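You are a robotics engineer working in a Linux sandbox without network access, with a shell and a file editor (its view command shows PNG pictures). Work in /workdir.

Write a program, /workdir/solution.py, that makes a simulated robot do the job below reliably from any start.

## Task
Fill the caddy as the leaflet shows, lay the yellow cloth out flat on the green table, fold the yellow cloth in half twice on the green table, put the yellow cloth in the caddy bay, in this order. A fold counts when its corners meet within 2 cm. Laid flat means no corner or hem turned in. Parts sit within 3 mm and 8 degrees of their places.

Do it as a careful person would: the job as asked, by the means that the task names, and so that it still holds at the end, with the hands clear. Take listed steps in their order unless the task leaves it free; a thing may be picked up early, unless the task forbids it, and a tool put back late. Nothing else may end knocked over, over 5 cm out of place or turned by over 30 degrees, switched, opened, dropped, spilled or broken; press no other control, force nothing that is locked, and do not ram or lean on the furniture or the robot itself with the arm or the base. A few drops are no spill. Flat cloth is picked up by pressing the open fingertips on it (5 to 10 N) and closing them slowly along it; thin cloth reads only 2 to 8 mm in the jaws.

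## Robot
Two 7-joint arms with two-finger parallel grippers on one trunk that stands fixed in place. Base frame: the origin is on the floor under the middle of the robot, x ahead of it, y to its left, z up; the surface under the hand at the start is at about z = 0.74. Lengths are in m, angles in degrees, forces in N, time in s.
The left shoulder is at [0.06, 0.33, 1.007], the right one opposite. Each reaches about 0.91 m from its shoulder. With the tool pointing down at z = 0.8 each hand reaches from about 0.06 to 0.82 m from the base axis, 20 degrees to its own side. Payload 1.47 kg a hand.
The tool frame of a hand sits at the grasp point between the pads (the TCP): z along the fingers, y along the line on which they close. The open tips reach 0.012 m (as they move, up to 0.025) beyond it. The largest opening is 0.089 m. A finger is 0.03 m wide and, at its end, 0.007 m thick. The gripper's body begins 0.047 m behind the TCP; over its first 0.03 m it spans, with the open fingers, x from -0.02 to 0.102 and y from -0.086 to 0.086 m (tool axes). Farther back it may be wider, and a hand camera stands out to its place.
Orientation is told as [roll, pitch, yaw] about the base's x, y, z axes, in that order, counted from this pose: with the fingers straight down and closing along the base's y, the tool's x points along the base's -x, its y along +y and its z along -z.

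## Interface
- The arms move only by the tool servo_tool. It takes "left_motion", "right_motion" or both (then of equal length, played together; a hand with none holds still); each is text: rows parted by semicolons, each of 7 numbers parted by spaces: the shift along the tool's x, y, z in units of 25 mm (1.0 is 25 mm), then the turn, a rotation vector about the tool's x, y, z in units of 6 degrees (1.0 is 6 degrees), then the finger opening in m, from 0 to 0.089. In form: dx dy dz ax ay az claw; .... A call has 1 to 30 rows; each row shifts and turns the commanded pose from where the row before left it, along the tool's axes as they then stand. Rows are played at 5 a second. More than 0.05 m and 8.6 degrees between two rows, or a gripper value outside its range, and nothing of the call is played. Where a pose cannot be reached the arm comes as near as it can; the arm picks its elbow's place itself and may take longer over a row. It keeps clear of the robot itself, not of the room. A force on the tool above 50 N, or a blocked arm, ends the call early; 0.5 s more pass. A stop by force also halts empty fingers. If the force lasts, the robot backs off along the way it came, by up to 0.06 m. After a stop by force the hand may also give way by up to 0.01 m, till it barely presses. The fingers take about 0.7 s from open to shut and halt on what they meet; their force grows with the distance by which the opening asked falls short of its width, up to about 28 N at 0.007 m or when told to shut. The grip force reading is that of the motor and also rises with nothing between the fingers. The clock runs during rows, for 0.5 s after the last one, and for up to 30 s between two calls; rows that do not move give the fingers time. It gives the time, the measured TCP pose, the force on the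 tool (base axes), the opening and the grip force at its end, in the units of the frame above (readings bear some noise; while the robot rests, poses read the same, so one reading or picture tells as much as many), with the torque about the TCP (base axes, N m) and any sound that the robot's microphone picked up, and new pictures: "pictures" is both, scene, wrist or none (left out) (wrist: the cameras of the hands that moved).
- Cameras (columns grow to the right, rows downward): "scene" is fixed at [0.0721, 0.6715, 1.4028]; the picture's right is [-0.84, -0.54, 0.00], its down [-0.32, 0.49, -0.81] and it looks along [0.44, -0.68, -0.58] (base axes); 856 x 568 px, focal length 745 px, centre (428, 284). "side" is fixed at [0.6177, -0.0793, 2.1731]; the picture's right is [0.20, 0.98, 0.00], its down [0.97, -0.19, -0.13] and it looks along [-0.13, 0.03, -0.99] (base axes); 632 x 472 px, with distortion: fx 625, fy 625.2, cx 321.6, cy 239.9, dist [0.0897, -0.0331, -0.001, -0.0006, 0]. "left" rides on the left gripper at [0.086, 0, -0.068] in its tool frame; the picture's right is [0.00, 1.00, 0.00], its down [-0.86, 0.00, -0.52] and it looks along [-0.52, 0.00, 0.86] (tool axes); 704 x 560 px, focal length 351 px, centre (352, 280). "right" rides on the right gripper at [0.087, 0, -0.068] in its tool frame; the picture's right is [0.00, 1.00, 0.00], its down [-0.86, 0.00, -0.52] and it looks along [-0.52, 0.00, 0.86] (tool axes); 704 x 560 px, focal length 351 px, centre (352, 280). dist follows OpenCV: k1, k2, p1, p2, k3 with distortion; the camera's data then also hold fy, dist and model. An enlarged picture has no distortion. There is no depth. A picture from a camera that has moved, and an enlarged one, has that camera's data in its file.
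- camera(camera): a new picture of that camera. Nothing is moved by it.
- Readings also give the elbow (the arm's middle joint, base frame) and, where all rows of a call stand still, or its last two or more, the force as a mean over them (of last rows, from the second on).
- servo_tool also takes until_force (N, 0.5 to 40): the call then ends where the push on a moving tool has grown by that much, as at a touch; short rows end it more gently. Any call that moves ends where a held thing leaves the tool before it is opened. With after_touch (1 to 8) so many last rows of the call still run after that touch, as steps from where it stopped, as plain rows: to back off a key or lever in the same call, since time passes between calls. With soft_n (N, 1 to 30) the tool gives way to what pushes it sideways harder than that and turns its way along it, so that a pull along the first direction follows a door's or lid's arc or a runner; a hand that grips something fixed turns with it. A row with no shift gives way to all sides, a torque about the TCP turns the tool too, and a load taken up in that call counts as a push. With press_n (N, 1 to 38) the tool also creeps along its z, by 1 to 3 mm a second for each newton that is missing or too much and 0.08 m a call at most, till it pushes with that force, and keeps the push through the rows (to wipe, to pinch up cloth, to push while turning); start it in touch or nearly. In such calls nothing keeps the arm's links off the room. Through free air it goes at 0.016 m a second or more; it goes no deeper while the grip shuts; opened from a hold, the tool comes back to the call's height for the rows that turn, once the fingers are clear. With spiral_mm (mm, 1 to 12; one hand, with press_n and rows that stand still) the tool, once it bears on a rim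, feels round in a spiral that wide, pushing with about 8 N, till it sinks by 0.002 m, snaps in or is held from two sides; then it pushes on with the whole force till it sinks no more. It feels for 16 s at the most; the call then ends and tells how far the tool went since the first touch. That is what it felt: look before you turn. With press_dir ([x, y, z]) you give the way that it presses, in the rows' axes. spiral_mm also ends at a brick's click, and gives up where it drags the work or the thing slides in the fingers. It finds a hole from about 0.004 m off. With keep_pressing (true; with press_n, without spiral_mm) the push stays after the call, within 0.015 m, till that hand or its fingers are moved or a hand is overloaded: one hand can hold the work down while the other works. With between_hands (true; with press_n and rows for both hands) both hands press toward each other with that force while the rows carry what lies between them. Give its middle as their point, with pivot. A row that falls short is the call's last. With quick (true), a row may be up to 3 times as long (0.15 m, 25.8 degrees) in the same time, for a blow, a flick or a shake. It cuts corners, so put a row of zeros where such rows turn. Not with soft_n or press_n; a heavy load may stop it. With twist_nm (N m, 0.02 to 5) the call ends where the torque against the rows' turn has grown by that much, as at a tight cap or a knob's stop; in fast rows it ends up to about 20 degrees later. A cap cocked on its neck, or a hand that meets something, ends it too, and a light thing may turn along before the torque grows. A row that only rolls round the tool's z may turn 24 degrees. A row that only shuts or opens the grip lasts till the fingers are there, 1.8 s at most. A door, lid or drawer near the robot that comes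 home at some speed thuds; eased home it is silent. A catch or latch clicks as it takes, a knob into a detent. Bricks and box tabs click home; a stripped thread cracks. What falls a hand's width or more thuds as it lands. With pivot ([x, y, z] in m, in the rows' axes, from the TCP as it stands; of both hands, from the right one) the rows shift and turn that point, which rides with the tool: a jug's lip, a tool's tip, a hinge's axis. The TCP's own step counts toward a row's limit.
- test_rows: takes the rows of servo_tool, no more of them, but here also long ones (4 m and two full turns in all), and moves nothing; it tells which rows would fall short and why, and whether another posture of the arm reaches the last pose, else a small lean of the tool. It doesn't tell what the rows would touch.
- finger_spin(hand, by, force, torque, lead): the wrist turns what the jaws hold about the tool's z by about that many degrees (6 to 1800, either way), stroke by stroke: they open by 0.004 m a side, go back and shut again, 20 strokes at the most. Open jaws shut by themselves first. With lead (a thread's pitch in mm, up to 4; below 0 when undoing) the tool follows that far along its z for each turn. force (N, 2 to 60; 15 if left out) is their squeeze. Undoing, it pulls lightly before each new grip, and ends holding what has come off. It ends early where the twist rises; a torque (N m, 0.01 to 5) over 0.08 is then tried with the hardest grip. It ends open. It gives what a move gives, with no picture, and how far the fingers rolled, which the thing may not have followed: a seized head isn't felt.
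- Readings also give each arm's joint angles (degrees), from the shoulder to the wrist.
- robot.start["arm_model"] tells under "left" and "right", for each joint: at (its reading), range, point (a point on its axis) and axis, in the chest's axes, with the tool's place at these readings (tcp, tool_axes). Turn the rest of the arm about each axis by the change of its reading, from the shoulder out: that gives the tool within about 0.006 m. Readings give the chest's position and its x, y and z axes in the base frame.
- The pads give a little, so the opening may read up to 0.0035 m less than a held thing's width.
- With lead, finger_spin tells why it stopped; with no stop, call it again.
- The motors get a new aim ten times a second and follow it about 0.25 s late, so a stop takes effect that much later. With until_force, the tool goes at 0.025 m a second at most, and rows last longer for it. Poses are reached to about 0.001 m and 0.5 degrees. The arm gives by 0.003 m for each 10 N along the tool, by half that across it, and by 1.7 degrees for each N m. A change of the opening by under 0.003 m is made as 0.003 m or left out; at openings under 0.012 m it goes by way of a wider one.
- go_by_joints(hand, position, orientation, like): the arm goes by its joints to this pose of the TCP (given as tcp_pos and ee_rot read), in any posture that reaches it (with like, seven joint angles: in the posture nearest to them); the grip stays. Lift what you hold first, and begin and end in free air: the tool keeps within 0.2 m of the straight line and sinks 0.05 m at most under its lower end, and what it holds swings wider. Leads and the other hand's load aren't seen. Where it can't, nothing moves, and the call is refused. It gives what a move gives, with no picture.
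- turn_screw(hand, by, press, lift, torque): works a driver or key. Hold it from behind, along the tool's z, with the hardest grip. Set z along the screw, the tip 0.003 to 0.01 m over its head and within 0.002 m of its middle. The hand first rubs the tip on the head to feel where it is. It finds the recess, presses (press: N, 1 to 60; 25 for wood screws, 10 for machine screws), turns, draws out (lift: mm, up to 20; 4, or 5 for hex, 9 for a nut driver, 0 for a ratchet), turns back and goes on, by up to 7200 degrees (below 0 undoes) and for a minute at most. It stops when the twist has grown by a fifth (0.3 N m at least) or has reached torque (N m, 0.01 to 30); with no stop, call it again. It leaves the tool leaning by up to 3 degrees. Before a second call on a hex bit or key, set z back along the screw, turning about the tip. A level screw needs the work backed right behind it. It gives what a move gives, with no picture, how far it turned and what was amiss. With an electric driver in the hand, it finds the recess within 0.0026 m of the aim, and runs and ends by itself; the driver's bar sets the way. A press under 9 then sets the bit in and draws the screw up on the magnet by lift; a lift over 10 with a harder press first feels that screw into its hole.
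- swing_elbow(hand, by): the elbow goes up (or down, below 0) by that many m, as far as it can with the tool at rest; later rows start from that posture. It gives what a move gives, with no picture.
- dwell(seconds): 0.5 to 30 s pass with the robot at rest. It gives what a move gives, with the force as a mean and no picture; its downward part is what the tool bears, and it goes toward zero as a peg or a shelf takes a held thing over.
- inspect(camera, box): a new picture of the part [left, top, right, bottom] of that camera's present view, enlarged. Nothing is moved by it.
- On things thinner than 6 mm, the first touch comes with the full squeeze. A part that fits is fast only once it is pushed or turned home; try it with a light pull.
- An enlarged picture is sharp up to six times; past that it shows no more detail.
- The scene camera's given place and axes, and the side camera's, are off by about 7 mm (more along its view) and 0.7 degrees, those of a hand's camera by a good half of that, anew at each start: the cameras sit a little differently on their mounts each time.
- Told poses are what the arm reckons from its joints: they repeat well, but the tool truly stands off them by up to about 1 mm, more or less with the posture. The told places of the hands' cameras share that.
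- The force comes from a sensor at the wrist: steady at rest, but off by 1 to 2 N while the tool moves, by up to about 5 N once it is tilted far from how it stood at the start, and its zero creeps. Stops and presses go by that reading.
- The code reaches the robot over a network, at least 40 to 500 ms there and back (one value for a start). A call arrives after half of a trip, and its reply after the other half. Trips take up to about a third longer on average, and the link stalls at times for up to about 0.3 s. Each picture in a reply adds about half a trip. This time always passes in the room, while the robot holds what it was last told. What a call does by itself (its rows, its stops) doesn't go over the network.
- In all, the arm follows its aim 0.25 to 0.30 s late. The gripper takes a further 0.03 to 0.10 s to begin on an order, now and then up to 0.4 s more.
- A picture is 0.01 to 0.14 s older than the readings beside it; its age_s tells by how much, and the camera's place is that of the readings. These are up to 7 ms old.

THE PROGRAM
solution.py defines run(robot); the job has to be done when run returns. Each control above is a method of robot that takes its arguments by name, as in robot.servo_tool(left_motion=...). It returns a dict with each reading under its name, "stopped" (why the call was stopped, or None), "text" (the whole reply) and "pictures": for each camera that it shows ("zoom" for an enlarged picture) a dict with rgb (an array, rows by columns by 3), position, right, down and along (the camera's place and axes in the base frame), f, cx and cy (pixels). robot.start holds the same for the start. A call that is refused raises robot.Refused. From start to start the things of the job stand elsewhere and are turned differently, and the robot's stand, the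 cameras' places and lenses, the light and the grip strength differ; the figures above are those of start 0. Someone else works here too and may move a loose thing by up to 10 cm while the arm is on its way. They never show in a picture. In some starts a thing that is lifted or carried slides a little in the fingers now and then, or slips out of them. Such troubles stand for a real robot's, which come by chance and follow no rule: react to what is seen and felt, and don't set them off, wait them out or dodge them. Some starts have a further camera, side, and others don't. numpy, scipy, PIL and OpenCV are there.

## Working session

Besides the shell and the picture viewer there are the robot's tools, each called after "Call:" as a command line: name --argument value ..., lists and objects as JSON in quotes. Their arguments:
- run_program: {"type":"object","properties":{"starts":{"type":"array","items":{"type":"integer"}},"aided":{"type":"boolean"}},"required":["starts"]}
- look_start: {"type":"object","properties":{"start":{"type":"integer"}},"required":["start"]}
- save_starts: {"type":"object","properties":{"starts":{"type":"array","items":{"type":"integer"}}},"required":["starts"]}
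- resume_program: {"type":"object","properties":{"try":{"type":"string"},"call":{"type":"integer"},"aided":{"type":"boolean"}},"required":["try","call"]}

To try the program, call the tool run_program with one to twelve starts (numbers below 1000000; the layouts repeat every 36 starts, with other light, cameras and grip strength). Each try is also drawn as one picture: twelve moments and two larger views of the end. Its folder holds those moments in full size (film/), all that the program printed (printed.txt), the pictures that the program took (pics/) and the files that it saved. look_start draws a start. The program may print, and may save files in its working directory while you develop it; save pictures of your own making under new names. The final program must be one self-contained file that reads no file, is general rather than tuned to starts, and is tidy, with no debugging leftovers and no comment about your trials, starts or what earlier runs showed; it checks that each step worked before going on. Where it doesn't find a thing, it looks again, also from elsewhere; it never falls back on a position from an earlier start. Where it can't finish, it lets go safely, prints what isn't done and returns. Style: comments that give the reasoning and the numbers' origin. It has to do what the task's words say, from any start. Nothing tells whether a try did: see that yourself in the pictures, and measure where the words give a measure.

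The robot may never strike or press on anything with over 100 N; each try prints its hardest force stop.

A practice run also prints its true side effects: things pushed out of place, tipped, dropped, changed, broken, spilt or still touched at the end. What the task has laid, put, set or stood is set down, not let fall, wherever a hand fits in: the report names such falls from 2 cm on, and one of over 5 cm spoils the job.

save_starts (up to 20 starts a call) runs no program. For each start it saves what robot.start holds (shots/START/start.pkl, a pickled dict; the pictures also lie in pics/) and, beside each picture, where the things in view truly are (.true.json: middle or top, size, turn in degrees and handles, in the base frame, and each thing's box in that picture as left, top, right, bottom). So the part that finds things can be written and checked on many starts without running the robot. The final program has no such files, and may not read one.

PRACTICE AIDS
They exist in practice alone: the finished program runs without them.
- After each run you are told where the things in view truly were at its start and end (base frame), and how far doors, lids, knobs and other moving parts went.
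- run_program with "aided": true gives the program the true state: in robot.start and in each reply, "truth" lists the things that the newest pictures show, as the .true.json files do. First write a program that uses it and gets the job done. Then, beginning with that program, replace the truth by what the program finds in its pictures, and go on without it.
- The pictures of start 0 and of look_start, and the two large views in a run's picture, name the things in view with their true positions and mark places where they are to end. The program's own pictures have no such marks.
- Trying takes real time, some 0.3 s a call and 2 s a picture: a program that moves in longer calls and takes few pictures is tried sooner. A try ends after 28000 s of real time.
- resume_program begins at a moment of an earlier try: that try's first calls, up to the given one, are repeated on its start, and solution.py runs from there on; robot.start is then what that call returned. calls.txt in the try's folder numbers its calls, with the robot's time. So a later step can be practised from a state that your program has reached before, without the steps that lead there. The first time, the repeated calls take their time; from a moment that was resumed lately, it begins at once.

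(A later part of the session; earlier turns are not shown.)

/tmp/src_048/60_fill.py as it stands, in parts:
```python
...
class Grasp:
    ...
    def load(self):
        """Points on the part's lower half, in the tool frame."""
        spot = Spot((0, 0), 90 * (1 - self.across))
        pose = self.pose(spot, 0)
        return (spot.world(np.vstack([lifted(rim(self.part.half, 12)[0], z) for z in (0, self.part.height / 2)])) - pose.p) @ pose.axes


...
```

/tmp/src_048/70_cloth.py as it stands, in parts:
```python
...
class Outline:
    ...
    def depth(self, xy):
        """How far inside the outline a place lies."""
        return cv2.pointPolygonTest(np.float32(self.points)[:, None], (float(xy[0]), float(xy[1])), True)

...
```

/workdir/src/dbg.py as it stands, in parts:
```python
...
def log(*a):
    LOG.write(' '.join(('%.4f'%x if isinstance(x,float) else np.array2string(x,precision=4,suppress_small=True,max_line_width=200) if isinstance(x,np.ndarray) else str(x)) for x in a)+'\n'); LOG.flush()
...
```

```bash
cd /workdir; cat > tools/gapan.py <<'EOF'
import sys,glob,pickle,re,numpy as np
# corners in the frame of the fold: u towards the open end, v towards the open side; listed bottom to top (by height at F2)
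for run in sys.argv[1:]:
  for d in sorted(glob.glob('/workdir/runs/%s_start*'%run)):
    L=open(d+'/log.txt').read().split('\n'); order=None; out=[]; last=None
    for i,l in enumerate(L):
        if l.startswith('STATE F2') or l.startswith('STATE BAY'):
            tag=l.split()[1]
            c=np.array(eval(l[l.index('[['):]))
            if tag=='F2' and last!='F2': order=np.argsort(c[:,2])
            if order is None or tag==last: continue
            last=tag
            u,v=((1,0),(0,1)) if tag=='F2' else ((0,-1),(1,0))
            c=c[order]; r=1000*(c-c[:2].mean(0)); g=np.linalg.norm(r[:,None]-r,axis=2).max()
            lack=next((m.split()[1] for m in L[i:i+40] if 'LACK' in m),'?')
            out.append('%s x%s y%s z%s g%.0f t%s'%(tag,r[:,0].round().astype(int),r[:,1].round().astype(int),(1000*(c[:,2]-0.74)).round().astype(int),g,lack[:4]))
        elif l.startswith('STATE F1'): last=None
    for o in out: print(d[-11:].split('/')[-1],o)
EOF
python3 tools/gapan.py 048 049
```

```text
048_start0 F2 x[ 6 -5 -7  3] y[ 0 -1  1  1] z[ 1  3  6 10] g14 t-0.2
048_start0 BAY x[-1  1  1  2] y[-3  3  7  8] z[10 11 12 17] g13 t0.40
048_start14 F2 x[ 5 -4 -4 -3] y[-1  0  2 -1] z[1 1 2 9] g11 t-0.3
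048_start14 BAY x[-1  1  1  2] y[-1  2  3 12] z[ 9  7  9 18] g16 t-0.2
048_start14 F2 x[ 11 -10  23  13] y[ 7 -8  1  8] z[1 1 2 6] g34 t?
048_start16 F2 x[-3  3  2 -1] y[-2  2  1 -6] z[3 6 8 9] g9 t-0.6
048_start25 F2 x[-3  2 12 11] y[ 0  0  1 -5] z[1 2 4 6] g16 t-0.2
048_start25 BAY x[ 1  0 -2 -2] y[-1  1 -4  0] z[12 13 16 17] g6 t-1.2
048_start25 F2 x[-11  11 -10   5] y[-2  1  2 -8] z[ 1  4  4 10] g22 t0.70
048_start25 BAY x[-1  1  2  1] y[ 6 -6  8 11] z[14 30 22 26] g20 t0.50
048_start29 F2 x[ 2 -2 -2 -3] y[ 1 -2  3  2] z[1 1 2 9] g9 t-0.6
048_start29 BAY x[ 2 -1  3 -2] y[ 2 -2 -2 49] z[10  7  7 39] g60 t1.10
048_start3 F2 x[  9 -10  16  17] y[ 8 -7  9  3] z[ 1  1 10 18] g33 t0.00
048_start3 BAY x[ 7 -8  9  2] y[-3  3 -2  0] z[24  7 32 38] g33 t-0.9
048_start31 F2 x[-10  10  12  15] y[-7  8 11  8] z[1 1 2 5] g29 t-0.6
048_start31 BAY x[-8  8  9  7] y[ 6 -6 -7 -5] z[ 7 14 16 18] g23 t-1.1
048_start31 F2 x[ -9   9 -28   1] y[  1  -2 -18 -16] z[ 2  2  3 24] g40 t1.50
048_start31 BAY x[  1  -1 -13 -12] y[ 3 -3 20  9] z[29 38 10 43] g38 t0.70
048_start32 F2 x[ 2 -2 10 -3] y[ 2 -1  6  5] z[ 1  4 15 23] g23 t-0.2
048_start32 BAY x[-2  1  3  6] y[-2  3 -1 10] z[ 7 12 14 16] g17 t-0.7
048_start5 F2 x[ 0  0 15  9] y[-1  2 -5 -1] z[1 3 5 7] g17 t0.40
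048_start5 BAY x[-1  2 -6  5] y[-5  4 -7  3] z[22 21 25 26] g15 t-0.6
048_start8 F2 x[ 6 -6 -5  1] y[-2  2  5  3] z[1 1 2 8] g13 t-0.1
048_start8 BAY x[-4  5  4  3] y[-5  4  5  7] z[ 7  7  9 12] g15 t-0.3
049_start1 F2 x[-1  2 -7 -8] y[ 4 -4  4  1] z[3 4 4 7] g12 t-0.7
049_start14 F2 x[-10  10  -8   2] y[ 2 -2  3  2] z[ 1  2  4 11] g20 t0.70
049_start14 BAY x[ 3 -2  4  2] y[ 5 -4 13 12] z[ 7 20 21 26] g20 t1.30
049_start16 F2 x[ -1   1 -89  -4] y[ 2 -2 17  2] z[1 2 4 5] g92 t?
049_start18 F2 x[ 2 -2  7 -6] y[0 1 4 1] z[ 1  3  9 16] g17 t-0.5
049_start18 BAY x[0 0 2 2] y[-2  2  0 15] z[ 7 10 17 20] g21 t0.20
049_start2 F2 x[ 3 -3  9 -6] y[-1  0  0  0] z[ 1  8  9 12] g15 t-0.5
049_start2 BAY x[-2  1  2  1] y[-4  4 -1 13] z[ 7 13 15 17] g20 t0.00
049_start21 F2 x[-105  106  104  111] y[ 15 -15 -17 -20] z[-10   3   5   5] g219 t?
049_start22 F2 x[-11  11 -13   7] y[ 1 -1  1 -3] z[ 1  1  2 14] g24 t0.60
049_start28 F2 x[ -3   4  -5 -10] y[ 0  0 -1  1] z[1 1 3 7] g15 t-0.5
049_start28 BAY x[ 1 -1  1  4] y[ 3 -3  2 19] z[ 7 11 10 13] g22 t0.70
049_start29 F2 x[ 3 -2  9 -7] y[ 0  0 -2 -3] z[ 1  3 22 24] g25 t0.20
049_start29 BAY x[-1  1 -1 -4] y[-5  5 -2 20] z[ 8  9 26 25] g30 t0.20
049_start6 F2 x[-7  7 -5  1] y[ 1  0  1 -3] z[ 1  1  3 17] g18 t-0.1
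049_start6 BAY x[0 0 1 0] y[ 4 -4  1  6] z[ 7 11  9 24] g17 t-0.5
```

```bash
cd /workdir; for d in runs/049_start*; do echo -n "${d#runs/049_} "; grep -E "^STATE (F1|F2|BAY)" $d/log.txt | python3 -c "
import sys,re,numpy as np
for l in sys.stdin:
    t=l.split()[1]; c=np.array(eval(l[l.index('[['):])); D=np.linalg.norm(c[:,None]-c,axis=2)[np.triu_indices(4,1)]
    print(t,'%.0f'%(1000*(np.sort(D)[1] if t=='F1' else D.max())),'z%.0f'%(1000*(c[:,2].max()-0.74)),end='; ')
print()"; done; ls runs/049_start2/ runs/049_start29
```

```text
start1 F1 10 z8; F1 9 z7; F2 12 z7; F2 11 z6; 
start14 F1 11 z12; F1 11 z12; F2 20 z11; F2 21 z9; BAY 20 z26; BAY 18 z20; F1 24 z6; 
start16 F1 10 z15; F1 9 z13; F2 92 z5; 
start18 F1 5 z3; F1 6 z3; F2 17 z16; F2 16 z15; BAY 21 z20; BAY 21 z20; 
start2 F1 12 z10; F1 11 z9; F2 15 z12; F2 14 z10; BAY 20 z17; BAY 19 z16; F1 11 z11; F1 11 z10; 
start20 
start21 F1 4 z9; F1 5 z8; F2 219 z5; 
start22 F1 3 z3; F1 4 z4; F2 24 z14; F2 25 z13; 
start28 F1 6 z6; F1 6 z6; F2 15 z7; F2 16 z7; BAY 22 z13; BAY 22 z12; 
start29 F1 6 z3; F1 6 z3; F2 25 z24; F2 24 z18; BAY 30 z26; BAY 31 z26; 
start31 F1 6 z2; F1 6 z2; 
start6 F1 9 z9; F1 9 z9; F2 18 z17; F2 16 z14; BAY 17 z24; BAY 13 z20; 
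runs/049_start2/:
calls.txt
d01_drag.jpg
d02_lift.jpg
d03_lift.jpg
d04_smooth.jpg
d05_flat.jpg
d06_carry.jpg
d08_fold.jpg
d10_fold.jpg
d11_over.jpg
d12_shut.jpg
d13_laid.jpg
d15_fold.jpg
d18_fold.jpg
d19_over.jpg
d20_over.jpg
d21_shut.jpg
d22_up.jpg
d23_hang.jpg
d24_laid.jpg
d26_bay.jpg
d29_bay.jpg
d30_drag.jpg
d31_lift.jpg
d32_lift.jpg
d33_lift.jpg
d34_smooth.jpg
d35_flat.jpg
d36_carry.jpg
d38_fold.jpg
d40_fold.jpg
film
film.png
k16_F2.pkl
k27_BAY.pkl
log.txt
pics
printed.txt
solution.py
t07_F1.pkl
t09_F1.pkl
t14_F2.pkl
t17_F2.pkl
t25_BAY.pkl
t28_BAY.pkl
t37_F1.pkl
t39_F1.pkl

runs/049_start29:
calls.txt
d01_drag.jpg
d02_lift.jpg
d03_smooth.jpg
d04_smooth.jpg
d05_smooth.jpg
d06_smooth.jpg
d07_lift.jpg
d08_smooth.jpg
d09_smooth.jpg
d10_lift.jpg
d11_smooth.jpg
d12_flat.jpg
d13_carry.jpg
d15_fold.jpg
d17_fold.jpg
d18_over.jpg
d19_over.jpg
d20_shut.jpg
d21_laid.jpg
d23_fold.jpg
d26_fold.jpg
d27_over.jpg
d28_shut.jpg
d29_up.jpg
d30_hang.jpg
d31_laid.jpg
d33_bay.jpg
d36_bay.jpg
film
film.png
k24_F2.pkl
k34_BAY.pkl
log.txt
pics
printed.txt
solution.py
t14_F1.pkl
t16_F1.pkl
t22_F2.pkl
t25_F2.pkl
t32_BAY.pkl
t35_BAY.pkl
```

```bash
cd /workdir; cat > tools/tview.py <<'EOF'
import sys,glob,pickle,numpy as np,cv2
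tiles=[]
for run in sys.argv[2:]:
  for d in sorted(glob.glob('/workdir/runs/%s_start*'%run)):
    for tag in sys.argv[1].split(','):
      fs=sorted(glob.glob(d+'/t*_%s.pkl'%tag))[:1]
      for f in fs:
        k=pickle.load(open(f,'rb')); c=k['truth']; q=k['quad']; m=q[np.argmin(np.linalg.norm(q-c[:,:2].mean(0),axis=1))]
        z=k['z']; step=0.0003; corner=m-0.045
        level=np.column_stack([[0,step,0],[step,0,0],np.array([*corner,z])-k['origin']])
        im=cv2.warpPerspective(k['rgb'],k['lens']@k['axes'].T@level,(300,300),flags=cv2.INTER_CUBIC|cv2.WARP_INVERSE_MAP)
        im=np.clip(im.astype(float)*200/np.percentile(im[...,0],80),0,255).astype(np.uint8)
        for p in c:
            r=p-k['origin']; p2=k['origin']+r*(z-k['origin'][2])/r[2]
            cv2.circle(im,tuple(int(v) for v in ((p2[:2]-corner)/step)[::-1]),3,(255,0,0),-1)
        cv2.putText(im,'%s %s %.0f'%(d.split('_start')[1],tag,1000*np.linalg.norm(c[:,None]-c,axis=2).max()),(3,20),0,0.6,(0,0,255),2)
        tiles.append(im)
while len(tiles)%5: tiles.append(tiles[0]*0)
cv2.imwrite('/workdir/v/a.jpg',np.vstack([np.hstack(tiles[i:i+5]) for i in range(0,len(tiles),5)])[...,::-1])
EOF
python3 tools/tview.py F2,BAY 049
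```

```text
(no output)
```

View /workdir/v/a.jpg

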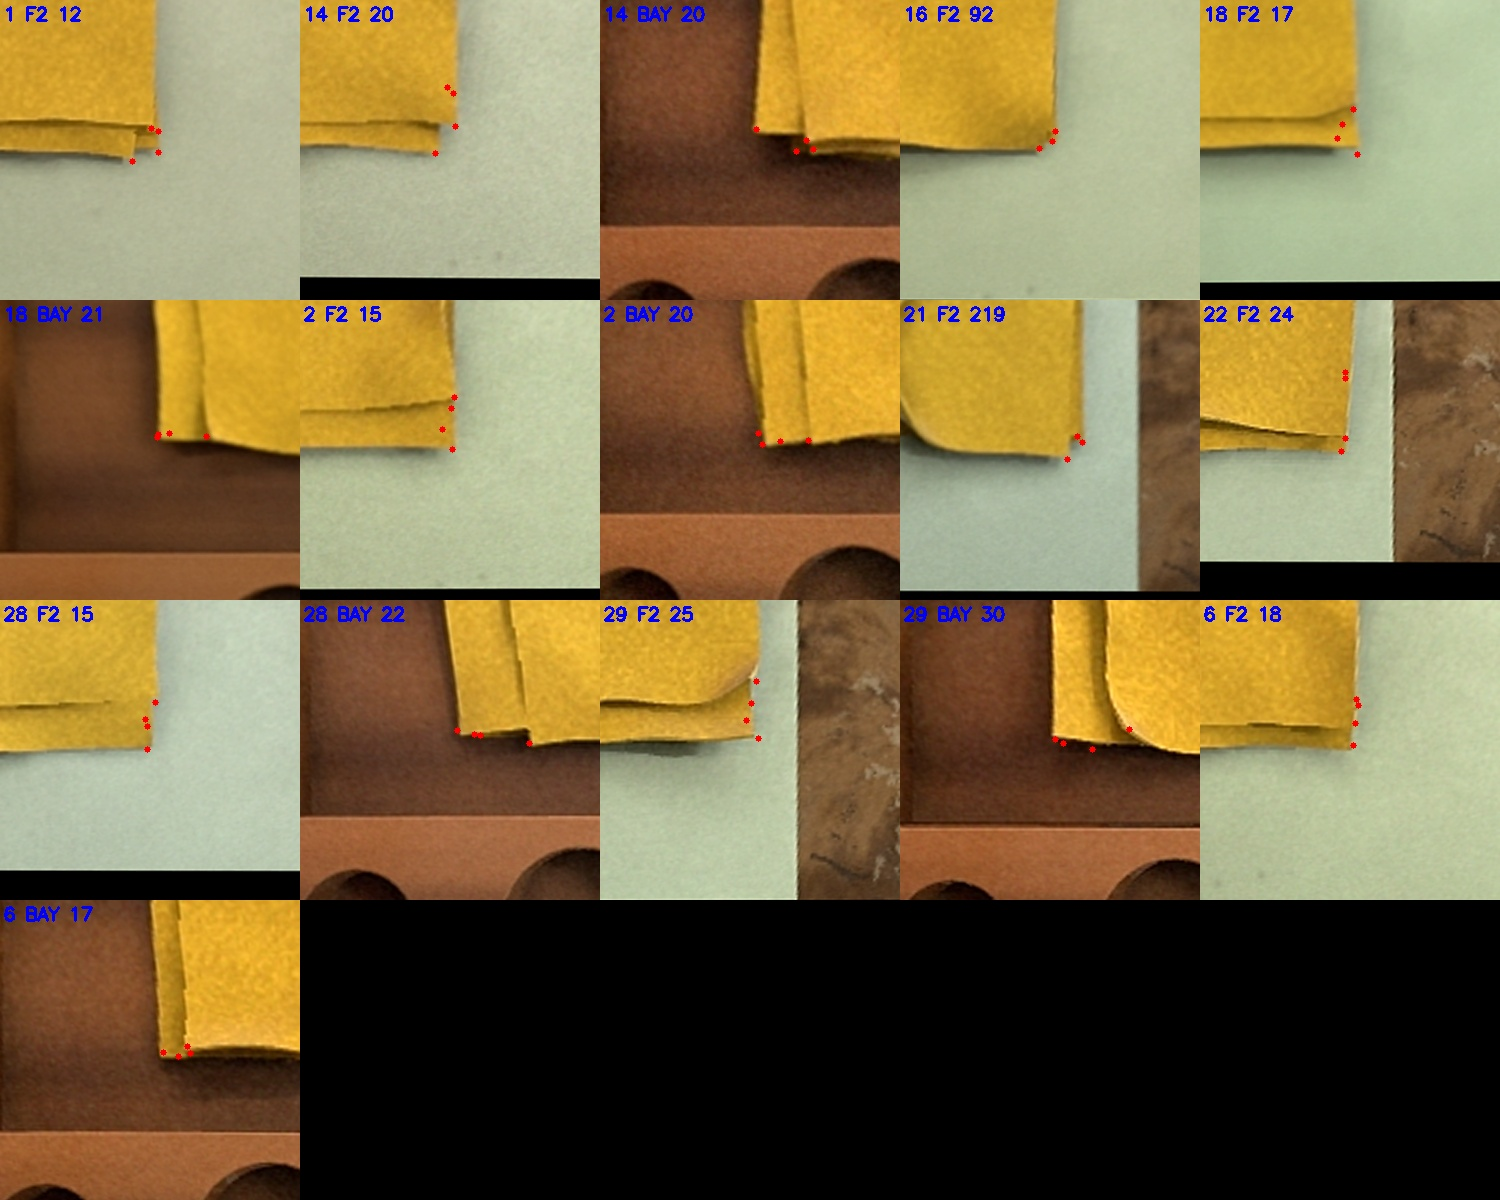

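```bash
cd /workdir; diff <(sed -n '/^class Scoop/,/^def into_bay/p' runs/048_start0/solution.py) <(sed -n '/^class Scoop/,/^def into_bay/p' src/85_fold.py) | cut -c1-220; for r in 048 049; do for d in runs/${r}_start*; do python3 - $d <<'EOF'
import sys,numpy as np
L=open(sys.argv[1]+'/log.txt').read().split('\n'); tag=None
for i,l in enumerate(L):
    if l.startswith('STATE F1'): tag='F1'; c1=np.array(eval(l[l.index('[['):l.index(']]')+2]))
    if l.startswith('STATE F2') and tag=='F1':
        tag=None; c=np.array(eval(l[l.index('[['):l.index(']]')+2]))
        sh=[m for m in L[:i] if m.startswith('  C shut')][-1]; s=np.array(eval(sh[sh.index('[['):sh.index(']]')+2])); w=float(sh.split()[-1])
        la=[m for m in L[:i] if m.startswith('  C laid')][-1]; la=np.array(eval(la[la.index('[['):la.index(']]')+2]))
        held=np.argsort(s[:,0])[:2]; rest=np.argsort(s[:,0])[2:]; held=held[np.argsort(c[held,2])]
        f=lambda p:(1000*p).round().astype(int)
        print(sys.argv[1][5:],'w%.1f'%(1000*w),'F1 B-A',f(c1[held[1]]-c1[held[0]]),'shut',f(s[held[1]]-s[held[0]]),'laid',f(la[held[1]]-la[held[0]]),'zA',f(la[held[0],2]-.74),'end',f(c[held[1]]-c[held[0]]),'A',f(c[held[0]]-c[rest].mean(0)),'CD',f(c[rest[0]]-c[rest[1]]))
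EOF
done; done
```

```text
38,41c38,41
<         """Slides the cloth as a whole under both fingertips, till what was its left side, or that
<         side's far corner, overhangs the edge. Gives its outline there, and its near and far
<         ends. The overhang droops out of sight, so it is reckoned from the far end."""
<         bench, rig, side = self.bench, self.bench.rig, 90
---
>         """Slides the cloth as a whole under both fingertips, till the strip's right end, or the
>         square's far left corner, overhangs the edge. Gives its outline there, and its near and
>         far ends. The overhang droops out of sight, so it is reckoned from the far end."""
>         bench, rig, side = self.bench, self.bench.rig, 90 if self.cornerwise else -90
44c44
<         for _ in range(4):
---
>         for _ in range(5):
55c55,57
<             check_place(outline, rig.look("left"), (a + d) / 2)
---
>             if not outline.agrees_with(rig.look("left"), (a + d) / 2):
>                 outline = look_at_cloth(bench, middle)
>                 continue
69c71
<     def take(self, outline, clear, under, closing, layers):
---
>     def take(self, clear, under, closing, layers):
76d77
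<         check_place(outline, rig.look("left"), outline.middle)
107c108
<     first, last = np.array([scoop.edge, near[1] + 0.01]), far + (-0.008, 0.01)
---
>     first, last = np.array([scoop.edge, near[1] + 0.01]), far + (-0.015, 0.01)
109c110
<     scoop.take(outline, near + (-0.015, 0.01), first - (0.016, 0), closing, 2)
---
>     scoop.take(near + (-0.015, 0.01), first - (0.016, 0), closing, 2)
048_start0 w2.7 F1 B-A [  2   3 -12] shut [-11  -1  -8] laid [-10   6   8] zA 20 end [-3  1  9] A [12  0 -3] CD [-2  2  3]
048_start14 w3.2 F1 B-A [-1 -2 -8] shut [ -7  -5 -10] laid [-12   1   7] zA 17 end [-8  0  8] A [ 9 -2 -1] CD [0 2 1]
048_start14 w3.6 F1 B-A [ 0  6 -9] shut [ -6  14 -19] laid [-7  8 -6] zA 36 end [-10   7   4] A [23  1  1] CD [-21 -15   0]
048_start16 w2.9 F1 B-A [-8  6  1] shut [-4 -7  4] laid [-3 -6  1] zA 16 end [-3 -7  1] A [2 1 4] CD [-6 -4 -3]
048_start25 w2.7 F1 B-A [-6  4 -1] shut [-2 -5 -1] laid [-16  -6  12] zA 22 end [-1 -6  2] A [12  1  2] CD [-5  0 -1]
048_start25 w3.0 F1 B-A [-5  0 -3] shut [  0 -13  -5] laid [-12 -12   2] zA 33 end [-6 -9  6] A [22  1  2] CD [-1 -4 -3]
048_start29 w2.7 F1 B-A [  1   5 -14] shut [-18  -3 -21] laid [-18   2  10] zA 23 end [-5  1  8] A [ 4  1 -1] CD [0 5 1]
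048_start3 w2.8 F1 B-A [-5  8 -5] shut [-5 -3 -1] laid [-6 -6 11] zA 23 end [ 1 -6  8] A [16  9  9] CD [-19 -15   0]
048_start31 w2.5 F1 B-A [-4  8  0] shut [-7 -5 -2] laid [-7 -5 13] zA 20 end [ 3 -3  3] A [12 11  1] CD [-20 -15   0]
048_start31 w3.7 F1 B-A [-4  7 -4] shut [ -8 -14  -9] laid [-23 -13  -4] zA 38 end [ -8 -14  22] A [27  6  0] CD [-19 -19   1]
048_start32 w2.7 F1 B-A [-2 -2 -1] shut [ 2 -1 -1] laid [-17  -4   0] zA 30 end [-13  -1   8] A [10  6 13] CD [-4 -3  3]
048_start5 w2.7 F1 B-A [ 1  3 -6] shut [-10  -1 -12] laid [-12   7  11] zA 18 end [-6  4  2] A [15 -5  3] CD [ 0 -3 -2]
048_start8 w2.4 F1 B-A [  3   6 -10] shut [-14  -2  -5] laid [-11   6  18] zA 10 end [-5  5  7] A [12 -5 -1] CD [-1 -3 -1]
049_start1 w2.5 F1 B-A [-6  2 -6] shut [-2  4 -9] laid [-6  6 -6] zA 28 end [-10   5   3] A [ 6 -8  0] CD [-6  0  1]
049_start14 w12.7 F1 B-A [ 0 -3 -4] shut [-4  1 -4] laid [-7 -2  4] zA 35 end [-8  4  9] A [19 -4  0] CD [-2 -1 -3]
049_start16 w8.8 F1 B-A [-4  0 -8] shut [  0   5 -13] laid [-73  17 -29] zA 33 end [-90  19   2] A [ 4 -4 -1] CD [-3  0  4]
049_start18 w2.9 F1 B-A [ 0  3 -2] shut [  1  -7 -13] laid [-11  -5   0] zA 28 end [-13  -3   7] A [7 4 7] CD [-4  1  2]
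049_start2 w2.9 F1 B-A [ 1  4 -2] shut [ 3 -4 -6] laid [-39 -15  11] zA 28 end [-15   0   3] A [9 0 5] CD [-6  1  7]
049_start21 w8.7 F1 B-A [-2  1  2] shut [1 6 6] laid [208 -31  39] zA -9 end [216 -35  15] A [-210   31  -14] CD [-2 -2  2]
049_start22 w11.2 F1 B-A [ 1 -2 -3] shut [ -4  -4 -11] laid [-19  -5   1] zA 46 end [-4 -2 13] A [23 -1 -1] CD [-2  0  1]
049_start28 w2.7 F1 B-A [ 0  0 -4] shut [ -2  -5 -11] laid [-11  -2  -7] zA 27 end [-14   1   6] A [ 8  0 -1] CD [-2 -1  2]
049_start29 w2.7 F1 B-A [0 4 0] shut [  2  -7 -18] laid [-5 -2 -7] zA 40 end [-16  -1   2] A [ 9 -2 20] CD [-5  1  2]
049_start6 w2.8 F1 B-A [ 1 -4 -8] shut [-10  -7 -17] laid [-5 -3  1] zA 32 end [-6 -3 16] A [13 -1 -1] CD [-2  0 -2]
```

```bash
cd /workdir; cat /tmp/k5.py; cat src/layouts.py | cut -c1-300; grep -h "C shut" runs/04[89]_start*/log.txt | awk '{printf "%s ",$NF}'; sed -n 1,60p src/30_caddy.py
```

```text
exec(open('/workdir/tools/fake.py').read())
def watch(*a): pass
def check_caddy(b): pass
def release(*a): pass
def check_grip(*a): pass
FakeRig.fingers=lambda *a,**k:None
WAY=[]
Scoop.slide=lambda s,o:(o,np.array([s.edge-s.overhang,s.y]),np.array([s.edge-s.overhang+0.294,s.y]))
Scoop.take=lambda s,*a:None
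Scoop.carry=lambda s,w,*a:WAY.extend(w)
seen=set()
for s in range(36):
  b=bench_of(s); b.stowed=set(PARTS); b.spots={}; f=b.front; cy=b.caddy.xy[1]
  if (round(f,3),round(cy,3)) in seen: continue
  seen.add((round(f,3),round(cy,3)))
  def path(way): return min(int(min(ease(b,a.mix(c,u),0.014) for u in np.linspace(0,1,6))) for a,c in zip(way,way[1:]))
  try:
    WAY.clear(); t=time.time(); second_fold(b,None); e1=path(WAY); WAY.clear(); into_bay(b,None); t=time.time()-t
    print(s,'%.2f %.2f'%(f,cy),e1,path(WAY),WAY[-1].lean.round(),'apart %.2f'%min(arms_apart(b,{'left':p,'right':b.rig.pose('right')}) for p in WAY),'%.1fs'%t)
  except Trouble as e: print(s,f,cy,e)
LAYOUTS=[[0.624, -0.269], [0.573, -0.269], [0.367, -0.265], [0.785, -0.209], [0.709, -0.33], [0.695, -0.332], [0.418, -0.271], [0.753, -0.417], [0.507, -0.466], [0.748, -0.237], [0.67, -0.421], [0.655, -0.211], [0.804, -0.425], [0.675, -0.354], [0.661, -0.271], [0.695, -0.181], [0.62, -0.311], [0.50

def layout():
    c=np.array(SPY.truth['black cream jar']['centre'][:2]); return int(np.argmin(np.linalg.norm(np.array(LAYOUTS)-c,axis=1)))
0.0027 0.0045 0.0032 0.0048 0.0036 0.0029 0.0027 0.0046 0.0030 0.0046 0.0027 0.0047 0.0028 0.0048 0.0025 0.0059 0.0037 0.0040 0.0027 0.0048 0.0027 0.0044 0.0024 0.0048 0.0025 0.0047 0.0127 0.0043 0.0088 0.0029 0.0065 0.0029 0.0048 0.0087 0.0112 0.0027 0.0048 0.0027 0.0045 0.0028 0.0053 

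# ---------------------------------------------------------------- the caddy

# Measured in rectified pictures, in the caddy's own frame (origin in the middle of its
# outline, x towards the block with the holes): two rows of four holes on a 61.5 mm grid.
CADDY_HALF = np.array([0.1545, 0.123])
CADDY_TOP = TABLE + 0.036
BLOCK_FROM = 0.0315
BAY_MIDDLE, BAY_HALF, BAY_FLOOR = np.array([-0.058, 0.0]), np.array([0.09, 0.116]), TABLE + 0.006
NEAR_ROW, FAR_ROW = 0.06225, 0.12375
COLUMNS = 0.0615 * np.array([1.5, 0.5, -0.5, -1.5])
# The leaflet's view from above. A hole is (middle, half size); one half size is a radius.
HOLES = {
    "cleaner bottle": ((FAR_ROW, COLUMNS[0]), (0.018,)),
    "spray can": ((FAR_ROW, COLUMNS[1]), (0.020,)),
    "suede pack": ((FAR_ROW, COLUMNS[2]), (0.014, 0.020)),
    "lace pack": ((FAR_ROW, COLUMNS[3]), (0.012, 0.023)),
    "black jar": ((NEAR_ROW, COLUMNS[0]), (0.0215,)),
    "brown jar": ((NEAR_ROW, COLUMNS[1]), (0.0215,)),
    "red jar": ((NEAR_ROW, COLUMNS[2]), (0.0215,)),
    "dauber": ((NEAR_ROW, COLUMNS[3]), (0.0155,)),
}


def turned(points, angle):
    c, s = towards(angle)
    return np.asarray(points, float) @ np.array([[c, s], [-s, c]])


def lifted(points, z):
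    points = np.asarray(points, float)
    return np.concatenate([points, np.broadcast_to(z, points.shape[:-1])[..., None]], -1)


def rim(half, count=32):
    """Points round a circle or a rectangle, and their outward normals."""
    if len(half) == 1:
        normals = towards(np.arange(count) * 360 / count).T
        return normals * half[0], normals
    t = np.linspace(-0.75, 0.75, count // 4)
    sides = [np.array(n, float) for n in ((1, 0), (0, 1), (-1, 0), (0, -1))]
    points = np.vstack([(n + np.outer(t, n[::-1])) * half for n in sides])
    return points, np.repeat(sides, len(t), 0)


class Caddy:
    def __init__(self, xy, angle, top=CADDY_TOP):
        self.xy, self.angle, self.top = np.array(xy, float), float(angle), float(top)

    def world(self, points):
        return self.xy + turned(points, self.angle)

    def local(self, points):
        return turned(np.asarray(points)[..., :2] - self.xy, -self.angle)

    def hole(self, name):
        return self.world(HOLES[name][0])

    def in_bay(self, points):
```

```bash
cd /workdir; cat > /tmp/hem.py <<'EOF'
import sys,glob,pickle,numpy as np,cv2
from scipy.ndimage import map_coordinates,gaussian_filter
unit=lambda v:v/np.linalg.norm(v)
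tiles=[]
for run in sys.argv[1:]:
  for f in sorted(glob.glob('/workdir/runs/%s_start*/t*_F2.pkl'%run)+glob.glob('/workdir/runs/%s_start*/t*_BAY.pkl'%run)):
        k=pickle.load(open(f,'rb')); c=k['truth']; q=k['quad']; i=np.argmax(q@((1,1) if k['tag']=='F2' else (1,-1))); q=np.roll(q,-i,0)
        a,b=unit(q[1]-q[0]),unit(q[3]-q[0])
        s,t=np.mgrid[0:0.075:0.0005,0:0.075:0.0005]
        P=q[0]+s[...,None]*a+t[...,None]*b; P=np.concatenate([P,np.full_like(s,k['z'])[...,None]],-1)
        u=(P-k['origin'])@k['axes']@k['lens'].T; u=u[...,:2]/u[...,2:]
        L=np.log(map_coordinates(k['rgb'][...,:2].sum(2).astype(float),[u[...,1],u[...,0]],order=1)+1)
        D=gaussian_filter(L,5)-gaussian_filter(L,1.4)
        noise=np.median(np.abs(D[50:,50:]))
        m=(D>0.02).astype(np.uint8); depth=np.minimum(s,t); m[depth<0.005]=0
        n,lab,st,_=cv2.connectedComponentsWithStats(m)
        keep=np.isin(lab,[j for j in range(1,n) if max(st[j,2:4])>24])
        M=1000*(np.percentile(depth[keep],95) if keep.any() else 0)
        g=1000*np.linalg.norm(c[:,None]-c,axis=2).max(); g2=1000*np.linalg.norm(c[:,None,:2]-c[:,:2],axis=2).max()
        im=np.clip(128+(L-np.median(L))*300,0,255).astype(np.uint8); im=np.dstack([im]*3); im[keep]=(0,0,255); im[(m>0)&~keep]=(255,0,0)
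        cv2.putText(im,'%s %s'%(f.split('_start')[1].split('/')[0],k['tag']),(60,100),0,0.45,(0,255,0),1)
        cv2.putText(im,'g%.0f/%.0f M%.0f'%(g,g2,M),(45,120),0,0.45,(0,255,0),1); cv2.putText(im,'n%.4f'%noise,(60,140),0,0.45,(0,255,0),1)
        tiles.append(cv2.copyMakeBorder(im,2,2,2,2,0))
while len(tiles)%8: tiles.append(tiles[0]*0)
cv2.imwrite('/workdir/v/a.jpg',cv2.resize(np.vstack([np.hstack(tiles[i:i+8]) for i in range(0,len(tiles),8)]),None,fx=1.2,fy=1.2))
EOF
python3 /tmp/hem.py 049
```

```text
(no output)
```

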